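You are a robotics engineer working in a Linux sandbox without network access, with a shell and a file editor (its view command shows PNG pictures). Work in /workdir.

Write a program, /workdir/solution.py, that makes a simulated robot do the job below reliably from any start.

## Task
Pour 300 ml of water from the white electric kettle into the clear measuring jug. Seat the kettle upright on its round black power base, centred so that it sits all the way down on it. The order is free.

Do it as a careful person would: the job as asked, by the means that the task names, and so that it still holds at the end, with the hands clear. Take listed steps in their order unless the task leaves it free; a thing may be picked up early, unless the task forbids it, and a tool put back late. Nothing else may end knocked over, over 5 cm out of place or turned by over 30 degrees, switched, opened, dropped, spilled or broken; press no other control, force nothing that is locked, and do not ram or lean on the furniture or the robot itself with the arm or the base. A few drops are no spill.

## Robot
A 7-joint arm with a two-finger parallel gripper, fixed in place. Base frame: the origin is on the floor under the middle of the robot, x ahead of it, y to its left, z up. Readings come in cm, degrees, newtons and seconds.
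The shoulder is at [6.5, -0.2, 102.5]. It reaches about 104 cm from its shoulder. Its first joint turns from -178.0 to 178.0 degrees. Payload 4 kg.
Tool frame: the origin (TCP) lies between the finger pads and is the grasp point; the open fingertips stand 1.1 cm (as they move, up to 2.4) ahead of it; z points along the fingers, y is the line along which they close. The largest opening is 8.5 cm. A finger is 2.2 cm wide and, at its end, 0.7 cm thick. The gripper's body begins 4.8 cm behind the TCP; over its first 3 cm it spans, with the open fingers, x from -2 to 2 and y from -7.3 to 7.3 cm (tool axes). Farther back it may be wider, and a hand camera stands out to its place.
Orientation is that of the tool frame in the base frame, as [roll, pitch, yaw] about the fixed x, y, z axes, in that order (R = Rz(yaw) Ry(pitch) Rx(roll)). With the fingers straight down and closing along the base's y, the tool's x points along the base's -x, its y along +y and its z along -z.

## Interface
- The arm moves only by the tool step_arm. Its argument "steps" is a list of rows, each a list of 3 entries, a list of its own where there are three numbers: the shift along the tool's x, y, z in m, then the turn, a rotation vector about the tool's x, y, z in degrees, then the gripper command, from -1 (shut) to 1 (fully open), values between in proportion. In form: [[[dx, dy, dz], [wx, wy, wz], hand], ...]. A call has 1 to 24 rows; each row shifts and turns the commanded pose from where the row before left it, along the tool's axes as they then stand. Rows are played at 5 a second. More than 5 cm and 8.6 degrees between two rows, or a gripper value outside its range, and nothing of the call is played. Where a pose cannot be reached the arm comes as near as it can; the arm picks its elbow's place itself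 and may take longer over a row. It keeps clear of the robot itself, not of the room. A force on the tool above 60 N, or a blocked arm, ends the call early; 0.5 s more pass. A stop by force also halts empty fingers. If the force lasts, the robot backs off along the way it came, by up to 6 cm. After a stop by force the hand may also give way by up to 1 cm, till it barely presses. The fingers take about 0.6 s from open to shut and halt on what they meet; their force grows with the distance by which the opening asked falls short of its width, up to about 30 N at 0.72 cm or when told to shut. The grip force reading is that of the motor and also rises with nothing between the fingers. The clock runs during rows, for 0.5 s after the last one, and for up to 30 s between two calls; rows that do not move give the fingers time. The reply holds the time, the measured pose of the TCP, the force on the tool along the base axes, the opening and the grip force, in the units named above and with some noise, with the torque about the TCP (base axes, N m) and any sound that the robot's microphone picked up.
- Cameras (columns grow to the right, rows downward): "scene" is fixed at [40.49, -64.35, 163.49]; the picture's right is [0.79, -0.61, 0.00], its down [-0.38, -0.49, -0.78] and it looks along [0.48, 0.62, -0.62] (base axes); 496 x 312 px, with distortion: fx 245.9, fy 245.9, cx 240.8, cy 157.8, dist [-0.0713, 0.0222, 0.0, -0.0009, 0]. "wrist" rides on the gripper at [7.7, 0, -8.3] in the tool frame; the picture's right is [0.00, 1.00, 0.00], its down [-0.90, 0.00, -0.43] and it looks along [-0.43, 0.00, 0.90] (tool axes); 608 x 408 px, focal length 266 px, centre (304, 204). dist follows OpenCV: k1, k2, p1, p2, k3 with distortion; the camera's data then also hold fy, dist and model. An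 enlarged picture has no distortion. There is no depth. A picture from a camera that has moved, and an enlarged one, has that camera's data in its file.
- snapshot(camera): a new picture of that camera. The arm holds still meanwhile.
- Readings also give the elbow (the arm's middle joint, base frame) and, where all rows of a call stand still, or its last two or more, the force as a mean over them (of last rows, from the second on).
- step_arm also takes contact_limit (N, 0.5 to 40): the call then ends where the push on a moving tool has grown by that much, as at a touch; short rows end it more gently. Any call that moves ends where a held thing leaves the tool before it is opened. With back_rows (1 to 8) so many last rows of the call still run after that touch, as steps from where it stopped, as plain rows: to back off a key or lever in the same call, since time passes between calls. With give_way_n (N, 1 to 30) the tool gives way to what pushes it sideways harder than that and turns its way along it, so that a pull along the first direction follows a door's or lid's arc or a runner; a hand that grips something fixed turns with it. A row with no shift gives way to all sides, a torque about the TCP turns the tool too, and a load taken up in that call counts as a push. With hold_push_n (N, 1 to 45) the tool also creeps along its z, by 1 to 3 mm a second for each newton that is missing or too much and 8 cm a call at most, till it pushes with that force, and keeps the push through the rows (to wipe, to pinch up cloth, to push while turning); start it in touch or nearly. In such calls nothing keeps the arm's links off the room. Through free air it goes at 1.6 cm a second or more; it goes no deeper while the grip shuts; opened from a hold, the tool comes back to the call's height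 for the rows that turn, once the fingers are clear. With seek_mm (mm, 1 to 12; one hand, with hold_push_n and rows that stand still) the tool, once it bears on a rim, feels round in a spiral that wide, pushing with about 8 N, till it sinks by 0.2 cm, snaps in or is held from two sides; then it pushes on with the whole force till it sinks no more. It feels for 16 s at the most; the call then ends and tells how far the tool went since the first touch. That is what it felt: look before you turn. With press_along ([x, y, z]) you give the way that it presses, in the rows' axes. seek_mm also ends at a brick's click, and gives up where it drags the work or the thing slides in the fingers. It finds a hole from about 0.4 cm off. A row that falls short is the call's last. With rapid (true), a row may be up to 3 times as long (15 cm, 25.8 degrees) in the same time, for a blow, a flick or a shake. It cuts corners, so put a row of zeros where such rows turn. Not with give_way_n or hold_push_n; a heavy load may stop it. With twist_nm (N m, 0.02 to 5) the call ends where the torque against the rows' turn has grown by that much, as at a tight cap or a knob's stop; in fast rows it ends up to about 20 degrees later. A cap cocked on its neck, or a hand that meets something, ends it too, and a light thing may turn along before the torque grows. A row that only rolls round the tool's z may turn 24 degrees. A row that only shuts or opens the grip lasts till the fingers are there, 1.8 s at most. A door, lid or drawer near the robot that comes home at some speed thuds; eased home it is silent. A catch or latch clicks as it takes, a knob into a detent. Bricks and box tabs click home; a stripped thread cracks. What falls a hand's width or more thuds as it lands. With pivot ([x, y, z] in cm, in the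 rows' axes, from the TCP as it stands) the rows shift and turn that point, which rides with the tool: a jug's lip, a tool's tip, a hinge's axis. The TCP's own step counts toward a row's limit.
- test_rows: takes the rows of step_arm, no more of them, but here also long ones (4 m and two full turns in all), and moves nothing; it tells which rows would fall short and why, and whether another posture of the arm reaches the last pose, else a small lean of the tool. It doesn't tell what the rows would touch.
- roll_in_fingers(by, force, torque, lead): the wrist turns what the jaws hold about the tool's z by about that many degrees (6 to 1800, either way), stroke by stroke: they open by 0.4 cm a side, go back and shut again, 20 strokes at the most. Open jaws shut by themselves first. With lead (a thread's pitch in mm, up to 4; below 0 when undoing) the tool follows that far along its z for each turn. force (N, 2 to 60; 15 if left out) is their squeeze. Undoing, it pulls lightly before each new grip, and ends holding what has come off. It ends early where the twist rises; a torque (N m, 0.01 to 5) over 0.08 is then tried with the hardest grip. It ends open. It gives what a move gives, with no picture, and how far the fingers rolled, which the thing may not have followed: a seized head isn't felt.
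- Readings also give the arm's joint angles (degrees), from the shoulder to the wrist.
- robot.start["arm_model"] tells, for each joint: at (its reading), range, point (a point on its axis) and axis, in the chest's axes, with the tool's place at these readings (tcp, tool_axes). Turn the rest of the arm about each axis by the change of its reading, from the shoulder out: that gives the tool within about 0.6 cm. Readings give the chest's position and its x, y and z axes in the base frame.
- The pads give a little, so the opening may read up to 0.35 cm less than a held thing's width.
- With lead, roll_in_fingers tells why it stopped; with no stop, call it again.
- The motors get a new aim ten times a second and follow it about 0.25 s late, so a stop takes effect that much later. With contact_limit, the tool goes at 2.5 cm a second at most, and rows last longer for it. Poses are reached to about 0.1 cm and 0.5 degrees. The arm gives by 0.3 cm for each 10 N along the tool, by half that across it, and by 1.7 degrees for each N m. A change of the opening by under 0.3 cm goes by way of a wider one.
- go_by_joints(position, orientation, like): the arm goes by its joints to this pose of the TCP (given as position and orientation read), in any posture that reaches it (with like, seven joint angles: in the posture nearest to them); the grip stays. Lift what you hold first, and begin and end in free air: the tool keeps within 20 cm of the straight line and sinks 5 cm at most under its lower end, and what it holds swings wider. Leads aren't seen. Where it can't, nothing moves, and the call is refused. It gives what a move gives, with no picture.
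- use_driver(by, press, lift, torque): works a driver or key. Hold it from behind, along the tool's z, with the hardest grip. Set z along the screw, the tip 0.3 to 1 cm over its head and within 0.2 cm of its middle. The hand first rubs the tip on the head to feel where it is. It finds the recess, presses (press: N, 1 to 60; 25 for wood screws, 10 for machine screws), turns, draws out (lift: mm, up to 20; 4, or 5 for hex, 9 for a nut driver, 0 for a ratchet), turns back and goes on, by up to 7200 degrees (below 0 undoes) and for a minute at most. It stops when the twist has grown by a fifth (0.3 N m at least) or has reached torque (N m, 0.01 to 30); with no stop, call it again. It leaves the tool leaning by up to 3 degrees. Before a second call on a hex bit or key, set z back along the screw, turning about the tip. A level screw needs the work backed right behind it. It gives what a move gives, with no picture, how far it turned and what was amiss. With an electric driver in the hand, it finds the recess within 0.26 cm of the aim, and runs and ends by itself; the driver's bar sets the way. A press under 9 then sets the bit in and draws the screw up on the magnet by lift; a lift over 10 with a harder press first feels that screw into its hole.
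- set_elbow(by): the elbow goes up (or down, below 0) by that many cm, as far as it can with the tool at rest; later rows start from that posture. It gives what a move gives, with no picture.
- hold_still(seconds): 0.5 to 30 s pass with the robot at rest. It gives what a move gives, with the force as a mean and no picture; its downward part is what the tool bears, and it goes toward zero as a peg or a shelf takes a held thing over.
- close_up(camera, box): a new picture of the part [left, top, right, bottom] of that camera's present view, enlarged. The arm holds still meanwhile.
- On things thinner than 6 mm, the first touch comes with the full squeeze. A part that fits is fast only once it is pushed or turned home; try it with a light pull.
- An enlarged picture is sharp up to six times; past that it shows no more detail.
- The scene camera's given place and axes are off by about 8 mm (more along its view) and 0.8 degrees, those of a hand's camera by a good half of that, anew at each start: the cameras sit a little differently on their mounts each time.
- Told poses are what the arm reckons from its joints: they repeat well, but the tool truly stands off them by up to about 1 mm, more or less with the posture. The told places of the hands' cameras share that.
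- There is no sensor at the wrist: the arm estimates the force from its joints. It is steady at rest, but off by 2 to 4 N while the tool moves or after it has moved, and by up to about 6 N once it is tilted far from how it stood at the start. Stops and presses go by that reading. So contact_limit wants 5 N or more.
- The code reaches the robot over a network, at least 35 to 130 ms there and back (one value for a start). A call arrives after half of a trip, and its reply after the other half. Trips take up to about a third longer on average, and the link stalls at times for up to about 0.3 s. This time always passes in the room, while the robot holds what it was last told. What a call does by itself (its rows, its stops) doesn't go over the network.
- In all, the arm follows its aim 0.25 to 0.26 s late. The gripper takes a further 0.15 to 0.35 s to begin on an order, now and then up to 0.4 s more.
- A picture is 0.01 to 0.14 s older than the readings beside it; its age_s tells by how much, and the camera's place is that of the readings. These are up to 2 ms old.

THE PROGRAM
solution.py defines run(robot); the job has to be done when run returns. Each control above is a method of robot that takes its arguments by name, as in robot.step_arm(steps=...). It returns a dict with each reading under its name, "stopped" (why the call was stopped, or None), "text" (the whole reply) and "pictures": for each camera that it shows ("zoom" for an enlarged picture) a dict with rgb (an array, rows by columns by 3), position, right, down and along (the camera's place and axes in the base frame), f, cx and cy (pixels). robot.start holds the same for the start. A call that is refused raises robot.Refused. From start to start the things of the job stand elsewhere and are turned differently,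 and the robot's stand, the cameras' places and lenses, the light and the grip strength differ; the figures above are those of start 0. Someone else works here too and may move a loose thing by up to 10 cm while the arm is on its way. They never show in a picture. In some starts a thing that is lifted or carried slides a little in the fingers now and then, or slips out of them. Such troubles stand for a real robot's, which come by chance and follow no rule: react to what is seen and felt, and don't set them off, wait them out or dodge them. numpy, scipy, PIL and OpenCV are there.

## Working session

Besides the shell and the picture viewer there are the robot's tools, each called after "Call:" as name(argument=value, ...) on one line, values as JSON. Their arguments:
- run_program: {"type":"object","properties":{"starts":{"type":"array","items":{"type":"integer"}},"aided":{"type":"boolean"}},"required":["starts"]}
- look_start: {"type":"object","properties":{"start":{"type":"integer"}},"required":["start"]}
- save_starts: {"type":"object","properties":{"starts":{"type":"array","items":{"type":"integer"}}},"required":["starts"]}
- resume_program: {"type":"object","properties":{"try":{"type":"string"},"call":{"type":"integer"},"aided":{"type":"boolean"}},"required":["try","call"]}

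Start 0 reads:
t: 0.0
position: [23.07, 29.69, 123.59]
orientation: [-180.0, 0.0, -180.0]
force: [0.0, 0.0, 0.0]
torque: [0.0, 0.0, 0.0]
width: 8.53
grasp_force: 0.0
joint angles: [65.5, 6.0, 6.7, 65.0, -0.8, 109.0, 121.0]
elbow: [8.41, 3.91, 144.29]
chest position: [-0.0, -0.01, 102.47]
chest axes: [[1.0, 0.0, 0.0], [0.0, 1.0, 0.0], [0.0, 0.0, 1.0]]
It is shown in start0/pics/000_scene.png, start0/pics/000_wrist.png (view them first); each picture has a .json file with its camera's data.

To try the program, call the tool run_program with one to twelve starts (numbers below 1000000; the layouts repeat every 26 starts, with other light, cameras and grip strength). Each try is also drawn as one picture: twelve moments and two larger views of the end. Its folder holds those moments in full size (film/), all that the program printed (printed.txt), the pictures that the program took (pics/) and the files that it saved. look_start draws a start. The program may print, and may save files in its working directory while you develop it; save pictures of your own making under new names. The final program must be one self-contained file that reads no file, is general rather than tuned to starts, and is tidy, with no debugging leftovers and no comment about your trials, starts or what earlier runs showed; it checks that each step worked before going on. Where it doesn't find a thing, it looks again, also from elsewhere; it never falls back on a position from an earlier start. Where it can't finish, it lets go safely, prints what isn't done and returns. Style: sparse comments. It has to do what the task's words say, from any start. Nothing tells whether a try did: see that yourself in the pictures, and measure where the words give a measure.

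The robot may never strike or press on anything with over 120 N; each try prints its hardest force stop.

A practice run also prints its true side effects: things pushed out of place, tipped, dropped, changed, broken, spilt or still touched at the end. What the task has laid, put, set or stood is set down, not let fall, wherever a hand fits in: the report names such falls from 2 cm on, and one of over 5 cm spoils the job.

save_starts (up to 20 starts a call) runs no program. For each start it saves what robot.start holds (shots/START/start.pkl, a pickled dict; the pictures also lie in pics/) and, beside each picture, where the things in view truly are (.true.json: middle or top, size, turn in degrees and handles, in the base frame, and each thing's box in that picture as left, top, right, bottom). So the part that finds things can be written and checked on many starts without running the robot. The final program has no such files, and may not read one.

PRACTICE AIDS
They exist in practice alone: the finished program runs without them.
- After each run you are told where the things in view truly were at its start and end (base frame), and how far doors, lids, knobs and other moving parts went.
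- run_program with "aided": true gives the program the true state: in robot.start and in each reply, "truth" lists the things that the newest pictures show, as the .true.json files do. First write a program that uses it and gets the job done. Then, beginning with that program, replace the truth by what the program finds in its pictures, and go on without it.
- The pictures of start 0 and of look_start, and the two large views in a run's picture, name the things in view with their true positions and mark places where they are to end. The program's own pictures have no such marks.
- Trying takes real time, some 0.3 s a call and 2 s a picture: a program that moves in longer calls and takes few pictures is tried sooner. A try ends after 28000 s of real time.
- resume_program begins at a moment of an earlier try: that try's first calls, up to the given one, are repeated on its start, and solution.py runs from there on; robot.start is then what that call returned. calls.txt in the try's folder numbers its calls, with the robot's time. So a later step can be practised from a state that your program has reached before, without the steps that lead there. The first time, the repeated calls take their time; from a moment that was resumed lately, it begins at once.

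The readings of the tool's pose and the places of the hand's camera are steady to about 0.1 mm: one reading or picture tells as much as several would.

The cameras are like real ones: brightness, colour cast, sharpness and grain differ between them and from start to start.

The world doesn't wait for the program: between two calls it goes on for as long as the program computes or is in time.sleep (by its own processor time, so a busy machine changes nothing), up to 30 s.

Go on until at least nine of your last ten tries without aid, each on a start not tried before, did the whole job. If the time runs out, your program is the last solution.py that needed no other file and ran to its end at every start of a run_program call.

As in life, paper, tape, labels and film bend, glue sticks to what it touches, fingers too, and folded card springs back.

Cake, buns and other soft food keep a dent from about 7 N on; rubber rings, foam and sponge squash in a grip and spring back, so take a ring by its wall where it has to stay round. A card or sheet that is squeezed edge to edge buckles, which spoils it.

```bash
cd /workdir; ls -laR . | head -50; cat start0/pics/*.json; nproc; free -g; python3 -V; pip list 2>/dev/null
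```

```text
.:
total 16
drwxr-xr-x  4 agent agent 4096 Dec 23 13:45 .
drwxr-xr-x 22 root  root  4096 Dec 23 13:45 ..
drwxr-xr-x  2 agent agent 4096 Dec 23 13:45 pics
drwxr-xr-x  3 agent agent 4096 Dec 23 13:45 start0

./pics:
total 8
drwxr-xr-x 2 agent agent 4096 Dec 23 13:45 .
drwxr-xr-x 4 agent agent 4096 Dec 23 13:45 ..

./start0:
total 12
drwxr-xr-x 3 agent agent 4096 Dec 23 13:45 .
drwxr-xr-x 4 agent agent 4096 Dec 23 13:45 ..
drwxr-xr-x 2 agent agent 4096 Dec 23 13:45 pics

./start0/pics:
total 556
drwxr-xr-x 2 agent agent   4096 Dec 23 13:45 .
drwxr-xr-x 3 agent agent   4096 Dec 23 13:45 ..
-rw-r--r-- 1 agent agent    272 Jan  1  1970 000_scene.json
-rw-r--r-- 1 agent agent 243120 Jan  1  1970 000_scene.png
-rw-r--r-- 1 agent agent    192 Jan  1  1970 000_wrist.json
-rw-r--r-- 1 agent agent 303591 Jan  1  1970 000_wrist.png
{"position": [40.49, -64.35, 163.49], "right": [0.7932, -0.6089, 0.0], "down": [-0.3786, -0.4931, -0.7833], "along": [0.4769, 0.6213, -0.6217], "f": 245.9, "cx": 240.8, "cy": 157.8, "fy": 245.9, "dist": [-0.0713, 0.0222, 0.0, -0.0009, 0], "model": "radial", "age_s": 0.05}{"position": [15.29, 29.74, 131.9], "right": [-0.0005, 1.0, 0.0001], "down": [0.9029, 0.0003, 0.4297], "along": [0.4298, 0.0003, -0.9029], "f": 266.4, "cx": 304.0, "cy": 204.0, "age_s": 0.038}2
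               total        used        free      shared  buff/cache   available
Mem:               3           0           3           0           0           3
Swap:              0           0           0
Python 3.13.15
```

View /workdir/start0/pics/000_scene.png

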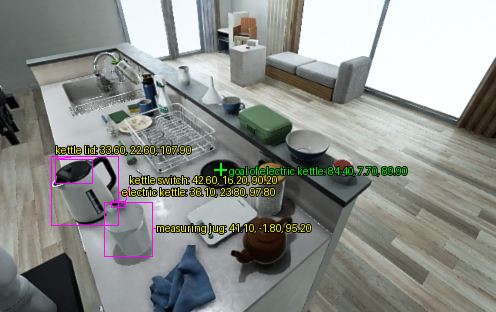

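View /workdir/start0/pics/000_wrist.png

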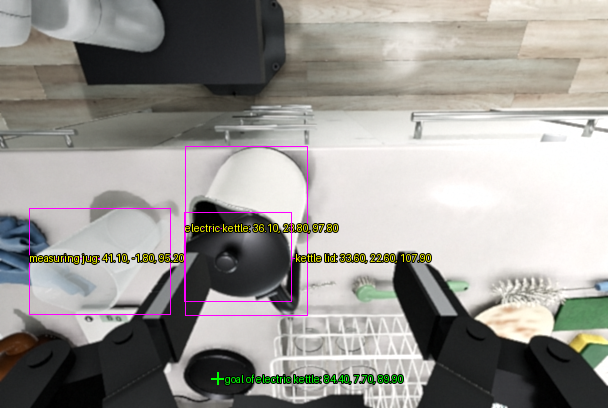

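Call:
save_starts(starts=[0,1,2,3,4,5,6,7,8,9,10,11,12,13,14,15,16,17,18,19])

```text
shots/0: start.pkl, pics/000_scene.true.json, pics/000_wrist.true.json
shots/1: start.pkl, pics/000_scene.true.json, pics/000_wrist.true.json
shots/2: start.pkl, pics/000_scene.true.json, pics/000_wrist.true.json
shots/3: start.pkl, pics/000_scene.true.json, pics/000_wrist.true.json
shots/4: start.pkl, pics/000_scene.true.json, pics/000_wrist.true.json
shots/5: start.pkl, pics/000_scene.true.json, pics/000_wrist.true.json
shots/6: start.pkl, pics/000_scene.true.json, pics/000_wrist.true.json
shots/7: start.pkl, pics/000_scene.true.json, pics/000_wrist.true.json
shots/8: start.pkl, pics/000_scene.true.json, pics/000_wrist.true.json
shots/9: start.pkl, pics/000_scene.true.json, pics/000_wrist.true.json
shots/10: start.pkl, pics/000_scene.true.json, pics/000_wrist.true.json
shots/11: start.pkl, pics/000_scene.true.json, pics/000_wrist.true.json
shots/12: start.pkl, pics/000_scene.true.json, pics/000_wrist.true.json
shots/13: start.pkl, pics/000_scene.true.json, pics/000_wrist.true.json
shots/14: start.pkl, pics/000_scene.true.json, pics/000_wrist.true.json
shots/15: start.pkl, pics/000_scene.true.json, pics/000_wrist.true.json
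shots/16: start.pkl, pics/000_scene.true.json, pics/000_wrist.true.json
shots/17: start.pkl, pics/000_scene.true.json, pics/000_wrist.true.json
shots/18: start.pkl, pics/000_scene.true.json, pics/000_wrist.true.json
shots/19: start.pkl, pics/000_scene.true.json, pics/000_wrist.true.json
```

Call:
save_starts(starts=[20,21,22,23,24,25,26,27,28,29,30,31,32,33,34,35,36,37,38,39])

```text
shots/20: start.pkl, pics/000_scene.true.json, pics/000_wrist.true.json
shots/21: start.pkl, pics/000_scene.true.json, pics/000_wrist.true.json
shots/22: start.pkl, pics/000_scene.true.json, pics/000_wrist.true.json
shots/23: start.pkl, pics/000_scene.true.json, pics/000_wrist.true.json
shots/24: start.pkl, pics/000_scene.true.json, pics/000_wrist.true.json
shots/25: start.pkl, pics/000_scene.true.json, pics/000_wrist.true.json
shots/26: start.pkl, pics/000_scene.true.json, pics/000_wrist.true.json
shots/27: start.pkl, pics/000_scene.true.json, pics/000_wrist.true.json
shots/28: start.pkl, pics/000_scene.true.json, pics/000_wrist.true.json
shots/29: start.pkl, pics/000_scene.true.json, pics/000_wrist.true.json
shots/30: start.pkl, pics/000_scene.true.json, pics/000_wrist.true.json
shots/31: start.pkl, pics/000_scene.true.json, pics/000_wrist.true.json
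shots/32: start.pkl, pics/000_scene.true.json, pics/000_wrist.true.json
shots/33: start.pkl, pics/000_scene.true.json, pics/000_wrist.true.json
shots/34: start.pkl, pics/000_scene.true.json, pics/000_wrist.true.json
shots/35: start.pkl, pics/000_scene.true.json, pics/000_wrist.true.json
shots/36: start.pkl, pics/000_scene.true.json, pics/000_wrist.true.json
shots/37: start.pkl, pics/000_scene.true.json, pics/000_wrist.true.json
shots/38: start.pkl, pics/000_scene.true.json, pics/000_wrist.true.json
shots/39: start.pkl, pics/000_scene.true.json, pics/000_wrist.true.json
```

```bash
cd /workdir; ls -R shots/0; cat shots/0/pics/*.true.json; python3 -c "
import pickle
d=pickle.load(open('shots/0/start.pkl','rb'))
for k,v in d.items():
    if k=='pictures':
        for c,p in v.items(): print(c,{a:(b if a!='rgb' else b.shape) for a,b in p.items()})
    else: print(k,':',v)
"
```

```text
shots/0:
pics
start.pkl

shots/0/pics:
000_scene.json
000_scene.png
000_scene.true.json
000_wrist.json
000_wrist.png
000_wrist.true.json
{"time_s": 0.0, "things": [{"name": "electric kettle", "centre": [36.1, 23.8, 97.8], "size": [21.9, 15.6, 19.6], "yaw": 27.0, "tilt": 0, "foot_top_z": [88.0, 107.6], "handles": [[44.5, 28.0, 99.3]], "box": [51, 156, 118, 225]}, {"name": "measuring jug", "centre": [41.1, -1.8, 95.2], "size": [17.3, 12.0, 14.5], "yaw": 111.0, "tilt": 0, "foot_top_z": [88.0, 102.5], "handles": [[38.2, 5.7, 96.0]], "box": [104, 202, 152, 256]}, {"name": "kettle base", "top": [84.4, 7.7, 89.7], "size": [2.0, 2.0], "yaw": -79.0}, {"name": "kettle lid", "centre": [33.6, 22.6, 107.9], "handles": [[32.1, 21.8, 110.2]], "moves": "turns", "axis": [-0.45, 0.89, 0.0], "pivot": [38.8, 25.1, 107.9], "now": -0.0, "shut_open": [0.0, 82.0], "box": [55, 159, 92, 183]}, {"name": "kettle switch",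 "centre": [42.6, 16.2, 90.2], "handles": [[43.0, 16.0, 90.6]], "moves": "turns", "axis": [0.55, 0.83, 0.0], "pivot": [39.3, 18.4, 90.2], "now": -0.0, "shut_open": [0.0, 14.0], "box": [111, 201, 125, 207]}]}{"time_s": 0.0, "things": [{"name": "electric kettle", "centre": [36.1, 23.8, 97.8], "size": [21.9, 15.6, 19.6], "yaw": 27.0, "tilt": 0, "foot_top_z": [88.0, 107.6], "handles": [[44.5, 28.0, 99.3]], "box": [185, 146, 307, 315]}, {"name": "measuring jug", "centre": [41.1, -1.8, 95.2], "size": [17.3, 12.0, 14.5], "yaw": 111.0, "tilt": 0, "foot_top_z": [88.0, 102.5], "handles": [[38.2, 5.7, 96.0]], "box": [29, 208, 170, 314]}, {"name": "kettle base", "top": [84.4, 7.7, 89.7], "size": [2.0, 2.0], "yaw": -79.0}, {"name": "kettle lid", "centre": [33.6, 22.6, 107.9], "handles": [[32.1, 21.8, 110.2]], "moves": "turns", "axis": [-0.45, 0.89, 0.0], "pivot": [38.8, 25.1, 107.9], "now": -0.0, "shut_open": [0.0, 82.0], "box": [184, 212, 291, 301]}, {"name": "kettle switch", "centre": [42.6, 16.2, 90.2], "handles": [[43.0, 16.0, 90.6]], "moves": "turns", "axis": [0.55, 0.83, 0.0], "pivot": [39.3, 18.4, 90.2], "now": -0.0, "shut_open": [0.0, 14.0]}]}stopped : None
text : t: 0.0
position: [23.07, 29.69, 123.59]
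orientation: [-180.0, 0.0, -180.0]
force: [0.0, 0.0, 0.0]
torque: [0.0, 0.0, 0.0]
width: 8.53
grasp_force: 0.0
joint angles: [65.5, 6.0, 6.7, 65.0, -0.8, 109.0, 121.0]
elbow: [8.41, 3.91, 144.29]
chest position: [-0.0, -0.01, 102.47]
chest axes: [[1.0, 0.0, 0.0], [0.0, 1.0, 0.0], [0.0, 0.0, 1.0]]
t : 0.0
position : [23.07, 29.69, 123.59]
orientation : [-180.0, 0.0, -180.0]
force : [0.0, 0.0, 0.0]
torque : [0.0, 0.0, 0.0]
width : 8.53
grasp_force : 0.0
joint angles : [65.5, 6.0, 6.7, 65.0, -0.8, 109.0, 121.0]
elbow : [8.41, 3.91, 144.29]
chest position : [-0.0, -0.01, 102.47]
chest axes : [[1.0, 0.0, 0.0], [0.0, 1.0, 0.0], [0.0, 0.0, 1.0]]
scene {'position': array([ 40.49, -64.35, 163.49]), 'right': array([ 0.7932, -0.6089,  0.    ]), 'down': array([-0.3786, -0.4931, -0.7833]), 'along': array([ 0.4769,  0.6213, -0.6217]), 'f': 245.9, 'cx': 240.8, 'cy': 157.8, 'fy': 245.9, 'dist': array([-0.0713,  0.0222,  0.    , -0.0009,  0.    ]), 'model': 'radial', 'age_s': 0.05, 'rgb': (312, 496, 3)}
wrist {'position': array([ 15.29,  29.74, 131.9 ]), 'right': array([-5.e-04,  1.e+00,  1.e-04]), 'down': array([9.029e-01, 3.000e-04, 4.297e-01]), 'along': array([ 4.298e-01,  3.000e-04, -9.029e-01]), 'f': 266.4, 'cx': 304.0, 'cy': 204.0, 'age_s': 0.038, 'rgb': (408, 608, 3)}
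arm_model : {'at': [65.49, 6.03, 6.73, 64.99, -0.75, 109.02, 120.97], 'range': [[-175.0, 175.0], [-126.0, 126.0], [-175.0, 175.0], [2.0, 145.0], [-175.0, 175.0], [-117.0, 117.0], [-175.0, 175.0]], 'point': [[6.0, 0.0, -12.84], [6.49, -0.22, 0.0], [7.99, 1.52, 20.92], [8.36, 3.86, 41.84], [17.95, 21.09, 48.62], [23.09, 29.69, 52.07], [23.07, 29.7, 35.33]], 'axis': [[0.0, 0.0, 1.0], [-0.9099, 0.4149, 0.0], [-0.0436, -0.0956, -0.9945], [-0.8553, 0.5181, -0.0123], [-0.4864, -0.8107, -0.3259], [-0.8575, 0.5144, 0.0001], [0.0, -0.0001, 1.0]], 'slides': [False, False, False, False, False, False, False], 'tcp': [23.07, 29.7, 21.12], 'tool_axes': [[-1.0, -0.0002, 0.0], [-0.0002, 1.0, 0.0001], [0.0, 0.0001, -1.0]]}
```

```bash
cd /workdir; cat > tab.py <<'E'
import pickle,json,numpy as np,sys,glob
from PIL import Image
ids=sorted(int(p.split('/')[1]) for p in glob.glob('shots/*'))
for s in ids:
    d=pickle.load(open(f'shots/{s}/start.pkl','rb'))
    T={}
    for c in('scene','wrist'):
        for t in json.load(open(f'shots/{s}/pics/000_{c}.true.json'))['things']: T[t['name']]=t
    k=T.get('electric kettle',{});j=T.get('measuring jug',{});b=T.get('kettle base',{})
    print(s,'K',k.get('centre'),k.get('size'),k.get('yaw'),'J',j.get('centre'),j.get('size'),j.get('yaw'),'B',b.get('top'),'| tcp',d['position'],'ch',d['chest position'][2], [n for n in T if n not in('electric kettle','measuring jug','kettle base','kettle lid','kettle switch')])
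E
python3 tab.py
python3 -c "
import pickle,numpy as np
from PIL import Image,ImageDraw
for name,cam,sc,n,cols in(('s','scene',1,12,3),('w','wrist',1,9,3)):
  for g in range(0,27,n):
    ims=[pickle.load(open(f'shots/{s}/start.pkl','rb'))[cam]['rgb'] for s in range(g,g+n)]
    h,w=ims[0].shape[:2]
    M=Image.new('RGB',(w*cols,h*(n//cols)))
    for i,im in enumerate(ims):
        I=Image.fromarray(im);ImageDraw.Draw(I).text((3,3),str(g+i),fill=(255,0,0));M.paste(I,((i%cols)*w,(i//cols)*h))
    M.save(f'pics/m_{name}{g}.png')
"; ls pics
```

```text
0 K [36.1, 23.8, 97.8] [21.9, 15.6, 19.6] 27.0 J [41.1, -1.8, 95.2] [17.3, 12.0, 14.5] 111.0 B [84.4, 7.7, 89.7] | tcp [23.07, 29.69, 123.59] ch 102.47 []
1 K [30.7, 28.4, 97.8] [21.9, 15.6, 19.6] 118.0 J [30.9, 1.5, 95.2] [17.3, 12.0, 14.5] 166.0 B [68.8, 21.4, 89.7] | tcp [39.89, 22.89, 123.64] ch 102.48 ['teaspoon', 'tumbler']
2 K [34.3, 33.0, 97.8] [21.9, 15.6, 19.6] 15.0 J [32.9, 3.4, 95.2] [17.3, 12.0, 14.5] 11.0 B [81.8, 17.2, 89.7] | tcp [36.84, 7.54, 123.61] ch 102.47 ['dish cloth', 'kitchen scale tare button']
3 K [44.1, 40.2, 97.8] [21.9, 15.6, 19.6] -162.0 J [39.2, 15.9, 95.2] [17.3, 12.0, 14.5] -24.0 B [84.0, 25.0, 89.7] | tcp [32.73, 32.32, 123.65] ch 102.48 []
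4 K [29.4, 39.0, 97.8] [21.9, 15.6, 19.6] -88.0 J [31.0, 3.7, 95.2] [17.3, 12.0, 14.5] -57.0 B [71.3, 14.3, 89.7] | tcp [10.75, 36.01, 126.45] ch 102.49 []
5 K [33.1, 16.2, 97.8] [21.9, 15.6, 19.6] -22.0 J [37.0, -6.7, 95.2] [17.3, 12.0, 14.5] 8.0 B [73.2, 17.3, 89.7] | tcp [37.28, -4.8, 123.57] ch 102.47 ['dish cloth', 'kitchen scale tare button']
6 K [45.3, -3.2, 97.8] [21.9, 15.6, 19.6] -142.0 J [24.2, -19.7, 95.2] [17.3, 12.0, 14.5] 1.0 B [69.2, -47.9, 89.7] | tcp [15.67, -34.27, 123.56] ch 102.49 ['dish cloth', 'kitchen scale tare button', 'teapot lid']
7 K [33.0, 35.0, 97.8] [21.9, 15.6, 19.6] 116.0 J [37.3, 3.6, 95.2] [17.3, 12.0, 14.5] 93.0 B [80.1, 21.0, 89.7] | tcp [36.73, 7.88, 125.89] ch 102.47 ['dish cloth', 'kitchen scale tare button']
8 K [35.7, 31.6, 97.8] [21.9, 15.6, 19.6] 115.0 J [44.6, 6.2, 95.2] [17.3, 12.0, 14.5] -155.0 B [78.8, 17.7, 89.7] | tcp [36.89, 7.47, 123.57] ch 102.47 ['dish cloth']
9 K [32.6, 35.0, 97.8] [21.9, 15.6, 19.6] -81.0 J [36.6, 4.2, 95.2] [17.3, 12.0, 14.5] 157.0 B [76.2, 26.3, 89.7] | tcp [36.79, 24.8, 123.62] ch 102.48 ['teaspoon']
10 K [35.8, 35.6, 97.8] [21.9, 15.6, 19.6] 175.0 J [40.0, 15.3, 95.2] [17.3, 12.0, 14.5] 178.0 B [77.8, 29.6, 89.7] | tcp [37.62, 1.76, 123.63] ch 102.46 ['dish cloth', 'kitchen scale tare button', 'teapot lid']
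11 K [33.1, 45.5, 97.8] [21.9, 15.6, 19.6] 134.0 J [35.3, 14.7, 95.2] [17.3, 12.0, 14.5] 17.0 B [74.0, 30.0, 89.7] | tcp [18.17, 32.85, 123.56] ch 102.48 []
12 K [41.2, 44.7, 97.8] [21.9, 15.6, 19.6] 12.0 J [45.4, 1.5, 95.2] [17.3, 12.0, 14.5] 72.0 B [90.2, 13.2, 91.0] | tcp [33.46, 31.52, 123.64] ch 102.48 []
13 K [38.8, 29.5, 97.8] [21.9, 15.6, 19.6] -41.0 J [37.9, -3.1, 95.2] [17.3, 12.0, 14.5] -122.0 B [79.0, 15.0, 89.7] | tcp [17.86, 33.1, 123.59] ch 102.49 []
14 K [37.4, 21.6, 97.8] [21.9, 15.6, 19.6] -119.0 J [31.4, -5.9, 95.2] [17.3, 12.0, 14.5] 81.0 B [82.4, 15.4, 89.7] | tcp [35.59, 12.11, 123.58] ch 102.47 []
15 K [32.9, 25.9, 97.8] [21.9, 15.6, 19.6] -120.0 J [33.3, -5.5, 95.2] [17.3, 12.0, 14.5] -14.0 B [66.8, 12.8, 89.7] | tcp [34.42, -15.2, 126.29] ch 102.48 ['dish cloth', 'kitchen scale tare button']
16 K [36.5, 44.5, 97.8] [21.9, 15.6, 19.6] 3.0 J [42.0, 6.8, 95.2] [17.3, 12.0, 14.5] -60.0 B [71.5, 19.5, 89.7] | tcp [42.72, 16.88, 123.59] ch 102.48 ['teaspoon']
17 K [30.4, 29.2, 97.8] [21.9, 15.6, 19.6] 87.0 J [29.6, 2.1, 95.2] [17.3, 12.0, 14.5] -159.0 B [71.4, 20.3, 89.7] | tcp [35.28, 13.14, 126.86] ch 102.47 []
18 K [47.0, 24.8, 97.8] [21.9, 15.6, 19.6] -90.0 J [48.0, 3.5, 95.2] [17.3, 12.0, 14.5] -90.0 B [84.0, 20.0, 89.7] | tcp [37.16, 6.0, 123.52] ch 102.48 ['dish cloth']
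19 K [34.4, 22.3, 97.8] [21.9, 15.6, 19.6] -90.0 J [31.8, -7.6, 95.2] [17.3, 12.0, 14.5] 162.0 B [82.7, 0.8, 90.0] | tcp [35.45, -12.62, 123.59] ch 102.47 ['dish cloth', 'kitchen scale tare button']
20 K [37.0, 25.9, 97.8] [21.9, 15.6, 19.6] 175.0 J [40.2, -3.9, 95.2] [17.3, 12.0, 14.5] -174.0 B [87.1, 8.5, 90.6] | tcp [36.13, -10.52, 123.61] ch 102.48 ['dish cloth', 'kitchen scale tare button']
21 K [27.9, 34.6, 97.8] [21.9, 15.6, 19.6] 93.0 J [30.2, 7.0, 95.2] [17.3, 12.0, 14.5] 112.0 B [74.0, 20.0, 89.7] | tcp [37.37, 4.22, 123.62] ch 102.47 ['dish cloth', 'kitchen scale tare button']
22 K [34.4, 44.5, 97.8] [21.9, 15.6, 19.6] -9.0 J [44.8, 13.7, 95.2] [17.3, 12.0, 14.5] -98.0 B [80.2, 30.3, 89.7] | tcp [11.67, 35.76, 126.67] ch 102.48 []
23 K [58.7, -7.4, 97.8] [21.9, 15.6, 19.6] -95.0 J [36.9, -36.2, 95.2] [17.3, 12.0, 14.5] 27.0 B [76.2, -50.3, 89.7] | tcp [28.2, -24.87, 123.61] ch 102.47 ['dish cloth']
24 K [32.3, 42.9, 97.8] [21.9, 15.6, 19.6] -84.0 J [36.3, 6.1, 95.2] [17.3, 12.0, 14.5] -116.0 B [82.5, 26.9, 89.7] | tcp [37.2, -5.52, 123.58] ch 102.47 ['dish cloth', 'kitchen scale tare button', 'teapot lid', 'teapot']
25 K [41.8, 16.9, 97.8] [21.9, 15.6, 19.6] 101.0 J [34.6, -9.7, 95.2] [17.3, 12.0, 14.5] 56.0 B [72.1, 13.9, 89.7] | tcp [37.44, 4.19, 123.56] ch 102.45 ['dish cloth']
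26 K [36.1, 23.8, 97.8] [21.9, 15.6, 19.6] 26.0 J [41.1, -1.8, 95.2] [17.3, 12.0, 14.5] 111.0 B [84.4, 7.7, 89.7] | tcp [18.61, 32.67, 123.6] ch 102.49 []
27 K [30.7, 28.4, 97.8] [21.9, 15.6, 19.6] 118.0 J [30.9, 1.5, 95.2] [17.3, 12.0, 14.5] 166.0 B [68.8, 21.4, 89.7] | tcp [37.53, -2.88, 123.62] ch 102.47 ['dish cloth', 'kitchen scale tare button', 'teapot lid']
28 K [34.3, 33.0, 97.8] [21.9, 15.6, 19.6] 15.0 J [32.9, 3.4, 95.2] [17.3, 12.0, 14.5] 11.0 B [81.8, 17.2, 89.7] | tcp [39.57, 23.43, 123.57] ch 102.48 ['teaspoon', 'tumbler']
29 K [44.1, 40.2, 97.8] [21.9, 15.6, 19.6] -162.0 J [39.2, 15.9, 95.2] [17.3, 12.0, 14.5] -24.0 B [84.0, 25.0, 89.7] | tcp [30.7, 21.72, 123.59] ch 102.46 []
30 K [29.4, 39.0, 97.8] [21.9, 15.6, 19.6] -88.0 J [31.0, 3.7, 95.2] [17.3, 12.0, 14.5] -57.0 B [71.3, 14.3, 89.7] | tcp [19.08, 32.42, 123.61] ch 102.48 []
31 K [33.1, 16.2, 97.8] [21.9, 15.6, 19.6] -23.0 J [37.0, -6.7, 95.2] [17.3, 12.0, 14.5] 8.0 B [73.2, 17.3, 89.7] | tcp [37.55, -2.43, 123.63] ch 102.47 ['dish cloth', 'kitchen scale tare button']
32 K [45.3, -3.2, 97.8] [21.9, 15.6, 19.6] -142.0 J [24.2, -19.7, 95.2] [17.3, 12.0, 14.5] 1.0 B [69.2, -47.9, 89.7] | tcp [34.9, 14.2, 127.58] ch 102.49 []
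33 K [33.0, 35.0, 97.8] [21.9, 15.6, 19.6] 116.0 J [37.3, 3.6, 95.2] [17.3, 12.0, 14.5] 93.0 B [80.1, 21.0, 89.7] | tcp [36.38, 9.79, 123.6] ch 102.48 ['dish cloth', 'kitchen scale tare button']
34 K [35.7, 31.6, 97.8] [21.9, 15.6, 19.6] 115.0 J [44.6, 6.2, 95.2] [17.3, 12.0, 14.5] -155.0 B [78.8, 17.7, 89.7] | tcp [37.51, 3.26, 123.61] ch 102.47 ['dish cloth', 'kitchen scale tare button']
35 K [32.6, 35.0, 97.8] [21.9, 15.6, 19.6] -81.0 J [36.6, 4.2, 95.2] [17.3, 12.0, 14.5] 157.0 B [76.2, 26.3, 89.7] | tcp [36.75, -8.09, 123.61] ch 102.48 ['dish cloth', 'kitchen scale tare button', 'teapot lid', 'teapot']
36 K [35.8, 35.6, 97.8] [21.9, 15.6, 19.6] 175.0 J [40.0, 15.3, 95.2] [17.3, 12.0, 14.5] 178.0 B [77.8, 29.6, 89.7] | tcp [30.92, 34.02, 123.59] ch 102.46 ['teaspoon']
37 K [33.1, 45.6, 97.8] [21.9, 15.6, 19.6] 134.0 J [35.3, 14.7, 95.2] [17.3, 12.0, 14.5] 17.0 B [74.0, 30.0, 89.7] | tcp [42.15, 18.35, 123.67] ch 102.48 ['kitchen scale tare button', 'dish cloth', 'kitchen scale']
38 K [41.2, 44.7, 97.8] [21.9, 15.6, 19.6] 12.0 J [45.4, 1.5, 95.2] [17.3, 12.0, 14.5] 72.0 B [90.2, 13.2, 91.0] | tcp [38.97, 24.45, 123.6] ch 102.47 ['teaspoon']
39 K [38.8, 29.6, 97.8] [21.9, 15.6, 19.6] -40.0 J [37.9, -3.1, 95.2] [17.3, 12.0, 14.5] -122.0 B [79.0, 15.0, 89.7] | tcp [37.64, 1.32, 123.6] ch 102.5 ['dish cloth', 'kitchen scale tare button']Traceback (most recent call last):
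  File "<string>", line 6, in <module>
    ims=[pickle.load(open(f'shots/{s}/start.pkl','rb'))[cam]['rgb'] for s in range(g,g+n)]
         ~~~~~~~~~~~~~~~~~~~~~~~~~~~~~~~~~~~~~~~~~~~~~~^^^^^
KeyError: 'scene'
```

```bash
cd /workdir; python3 -c "
import pickle,numpy as np
from PIL import Image,ImageDraw
for name,cam,sc,n,cols in(('s','scene',1,12,3),('w','wrist',1,9,3)):
  for g in range(0,27,n):
    ims=[pickle.load(open(f'shots/{s}/start.pkl','rb'))['pictures'][cam]['rgb'] for s in range(g,g+n)]
    h,w=ims[0].shape[:2]
    M=Image.new('RGB',(w*cols,h*(n//cols)))
    for i,im in enumerate(ims):
        I=Image.fromarray(im);ImageDraw.Draw(I).text((3,3),str(g+i),fill=(255,0,0));M.paste(I,((i%cols)*w,(i//cols)*h))
    M.save(f'pics/m_{name}{g}.png')
for s in range(26):
  d=pickle.load(open(f'shots/{s}/start.pkl','rb'));p=d['pictures']['scene'];print(s,p['position'],p['along'],p['f'],p['rgb'].shape,d['pictures']['wrist']['f'],d['orientation'],d['joint angles'])
"; ls pics
```

```text
0 [ 40.49 -64.35 163.49] [ 0.4769  0.6213 -0.6217] 245.9 (312, 496, 3) 266.4 [-180.0, 0.0, -180.0] [65.5, 6.0, 6.7, 65.0, -0.8, 109.0, 121.0]
1 [  5.28  49.44 163.29] [ 0.2637 -0.5271 -0.8078] 222.7 (312, 496, 3) 266.4 [179.9, 0.0, -179.9] [30.8, 16.2, -5.0, 52.0, 1.4, 111.7, 145.0]
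2 [ 22.46  49.55 147.32] [ 0.443  -0.4335 -0.7847] 224.6 (312, 496, 3) 266.4 [180.0, 0.1, 179.9] [119.2, -13.3, 85.3, 70.3, 14.2, 110.1, 150.8]
3 [ 22.57 -49.25 147.64] [ 0.5495  0.7173 -0.4284] 237.6 (312, 496, 3) 266.4 [179.9, 0.1, 179.9] [52.6, 17.7, 4.2, 49.8, -1.4, 112.4, 130.7]
4 [ 39.8   49.72 163.15] [-0.1902 -0.2704 -0.9438] 263.1 (312, 496, 3) 266.4 [179.9, 0.1, 180.0] [89.9, 10.6, 10.8, 53.9, -2.2, 115.5, 99.8]
5 [  5.42  49.48 163.34] [ 0.4009 -0.4925 -0.7725] 250.3 (312, 496, 3) 266.4 [-180.0, -0.1, -180.0] [22.0, 2.0, 33.1, 69.7, -1.1, 108.7, -169.3]
6 [ 21.64  49.16 147.62] [-0.3434 -0.7959 -0.4986] 205.2 (312, 496, 3) 266.4 [180.0, -0.1, -179.9] [-62.3, 7.9, 15.4, 63.0, -2.1, 109.4, -103.1]
7 [ 40.11 -64.03 147.75] [ 0.1093  0.9169 -0.384 ] 237.3 (312, 496, 3) 266.4 [-179.9, 0.0, -179.9] [129.1, -20.3, 79.6, 64.5, 22.6, 117.5, 140.8]
8 [ 39.97 -63.98 147.94] [-0.0303  0.9798 -0.1977] 207.4 (312, 496, 3) 266.4 [-180.0, 0.0, 179.9] [124.0, -20.4, 77.3, 70.4, 21.7, 112.8, 141.1]
9 [ 22.13  64.29 147.39] [ 0.1268 -0.6834 -0.7189] 246.2 (312, 496, 3) 266.4 [180.0, 0.1, 180.0] [35.6, 14.1, -4.8, 54.9, 1.3, 110.9, 140.3]
10 [  5.28  49.34 163.37] [ 0.2693 -0.6236 -0.7339] 229.0 (312, 496, 3) 266.4 [-179.9, 0.1, 179.9] [114.8, -22.3, 74.8, 70.4, 23.7, 113.8, 148.8]
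11 [ 40.07  64.59 163.13] [ 0.0714 -0.3858 -0.9198] 246.5 (312, 496, 3) 266.4 [-179.9, -0.3, 179.7] [73.9, 7.3, 5.7, 63.6, -1.0, 109.3, 111.2]
12 [ 40.17 -64.09 147.66] [ 0.1619  0.873  -0.4601] 280.9 (312, 496, 3) 266.4 [179.9, 0.0, 180.0] [51.1, 17.5, 4.0, 50.1, -1.3, 112.4, 132.2]
13 [ 39.47 -64.21 147.66] [-0.5102  0.7547 -0.4125] 204.7 (312, 496, 3) 266.4 [-180.0, 0.0, -180.0] [74.4, 7.4, 5.4, 63.4, -0.7, 109.2, 110.7]
14 [ 22.84 -64.47 147.83] [ 0.8086  0.5043 -0.3032] 182.1 (312, 496, 3) 266.4 [-180.0, 0.0, -180.0] [18.8, 3.1, -3.5, 68.3, 0.2, 108.7, 157.7]
15 [ 22.63 -49.43 147.54] [ 0.6067  0.5442 -0.5795] 250.6 (312, 496, 3) 266.4 [-179.9, 0.0, 180.0] [0.2, 4.5, 33.1, 62.1, -2.6, 114.1, -148.2]
16 [ 21.72 -64.33 163.39] [-0.2627  0.6382 -0.7237] 279.7 (312, 496, 3) 266.4 [180.0, 0.0, 180.0] [13.1, 16.5, -18.9, 52.6, 5.7, 111.7, 150.9]
17 [ 21.92  49.48 163.23] [-0.0724 -0.4935 -0.8667] 267.1 (312, 496, 3) 266.4 [179.9, 0.0, -179.9] [5.6, 5.9, -22.1, 59.2, 2.4, 115.3, 153.5]
18 [  5.81 -49.6  147.56] [ 0.7671  0.378  -0.5183] 248.6 (312, 496, 3) 266.4 [-180.0, 0.0, -180.0] [122.0, -21.4, 76.1, 70.5, 22.7, 113.2, 142.5]
19 [ 22.43 -49.39 147.42] [ 0.4144  0.5829 -0.6989] 275.6 (312, 496, 3) 266.4 [180.0, 0.0, 179.9] [-0.9, 2.6, 24.4, 69.0, -1.1, 108.7, -155.1]
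20 [ 40.29  64.39 163.34] [ 0.2773 -0.5864 -0.761 ] 266.1 (312, 496, 3) 266.4 [-180.0, 0.0, -180.0] [5.3, 2.4, 26.7, 69.2, -1.1, 108.6, -158.9]
21 [ 22.26  49.5  163.21] [ 0.2503 -0.4721 -0.8453] 275.1 (312, 496, 3) 266.4 [179.8, -0.1, 179.9] [116.3, -18.6, 79.0, 70.4, 19.5, 112.0, 149.7]
22 [ 40.35 -64.06 147.83] [ 0.3348  0.8946 -0.296 ] 258.5 (312, 496, 3) 266.4 [180.0, 0.0, -179.9] [82.5, 10.8, 2.6, 53.1, -0.5, 116.0, 99.8]
23 [  5.62 -64.38 147.58] [ 0.5931  0.5977 -0.5395] 227.2 (312, 496, 3) 266.4 [180.0, 0.1, -180.0] [-27.5, 4.5, 24.2, 67.0, -2.0, 108.8, -129.0]
24 [ 22.15 -64.12 147.6 ] [ 0.1484  0.8413 -0.5198] 279.1 (312, 496, 3) 266.4 [179.9, -0.1, 180.0] [20.4, 2.1, 32.9, 69.7, -1.3, 108.7, -167.9]
25 [  5.24  64.09 147.69] [ 0.2233 -0.8714 -0.4367] 207.8 (312, 496, 3) 266.4 [-180.0, 0.1, 179.8] [120.3, -23.6, 73.6, 70.5, 25.0, 114.3, 142.6]
m_s0.png
m_s12.png
m_s24.png
m_w0.png
m_w18.png
m_w9.png
```

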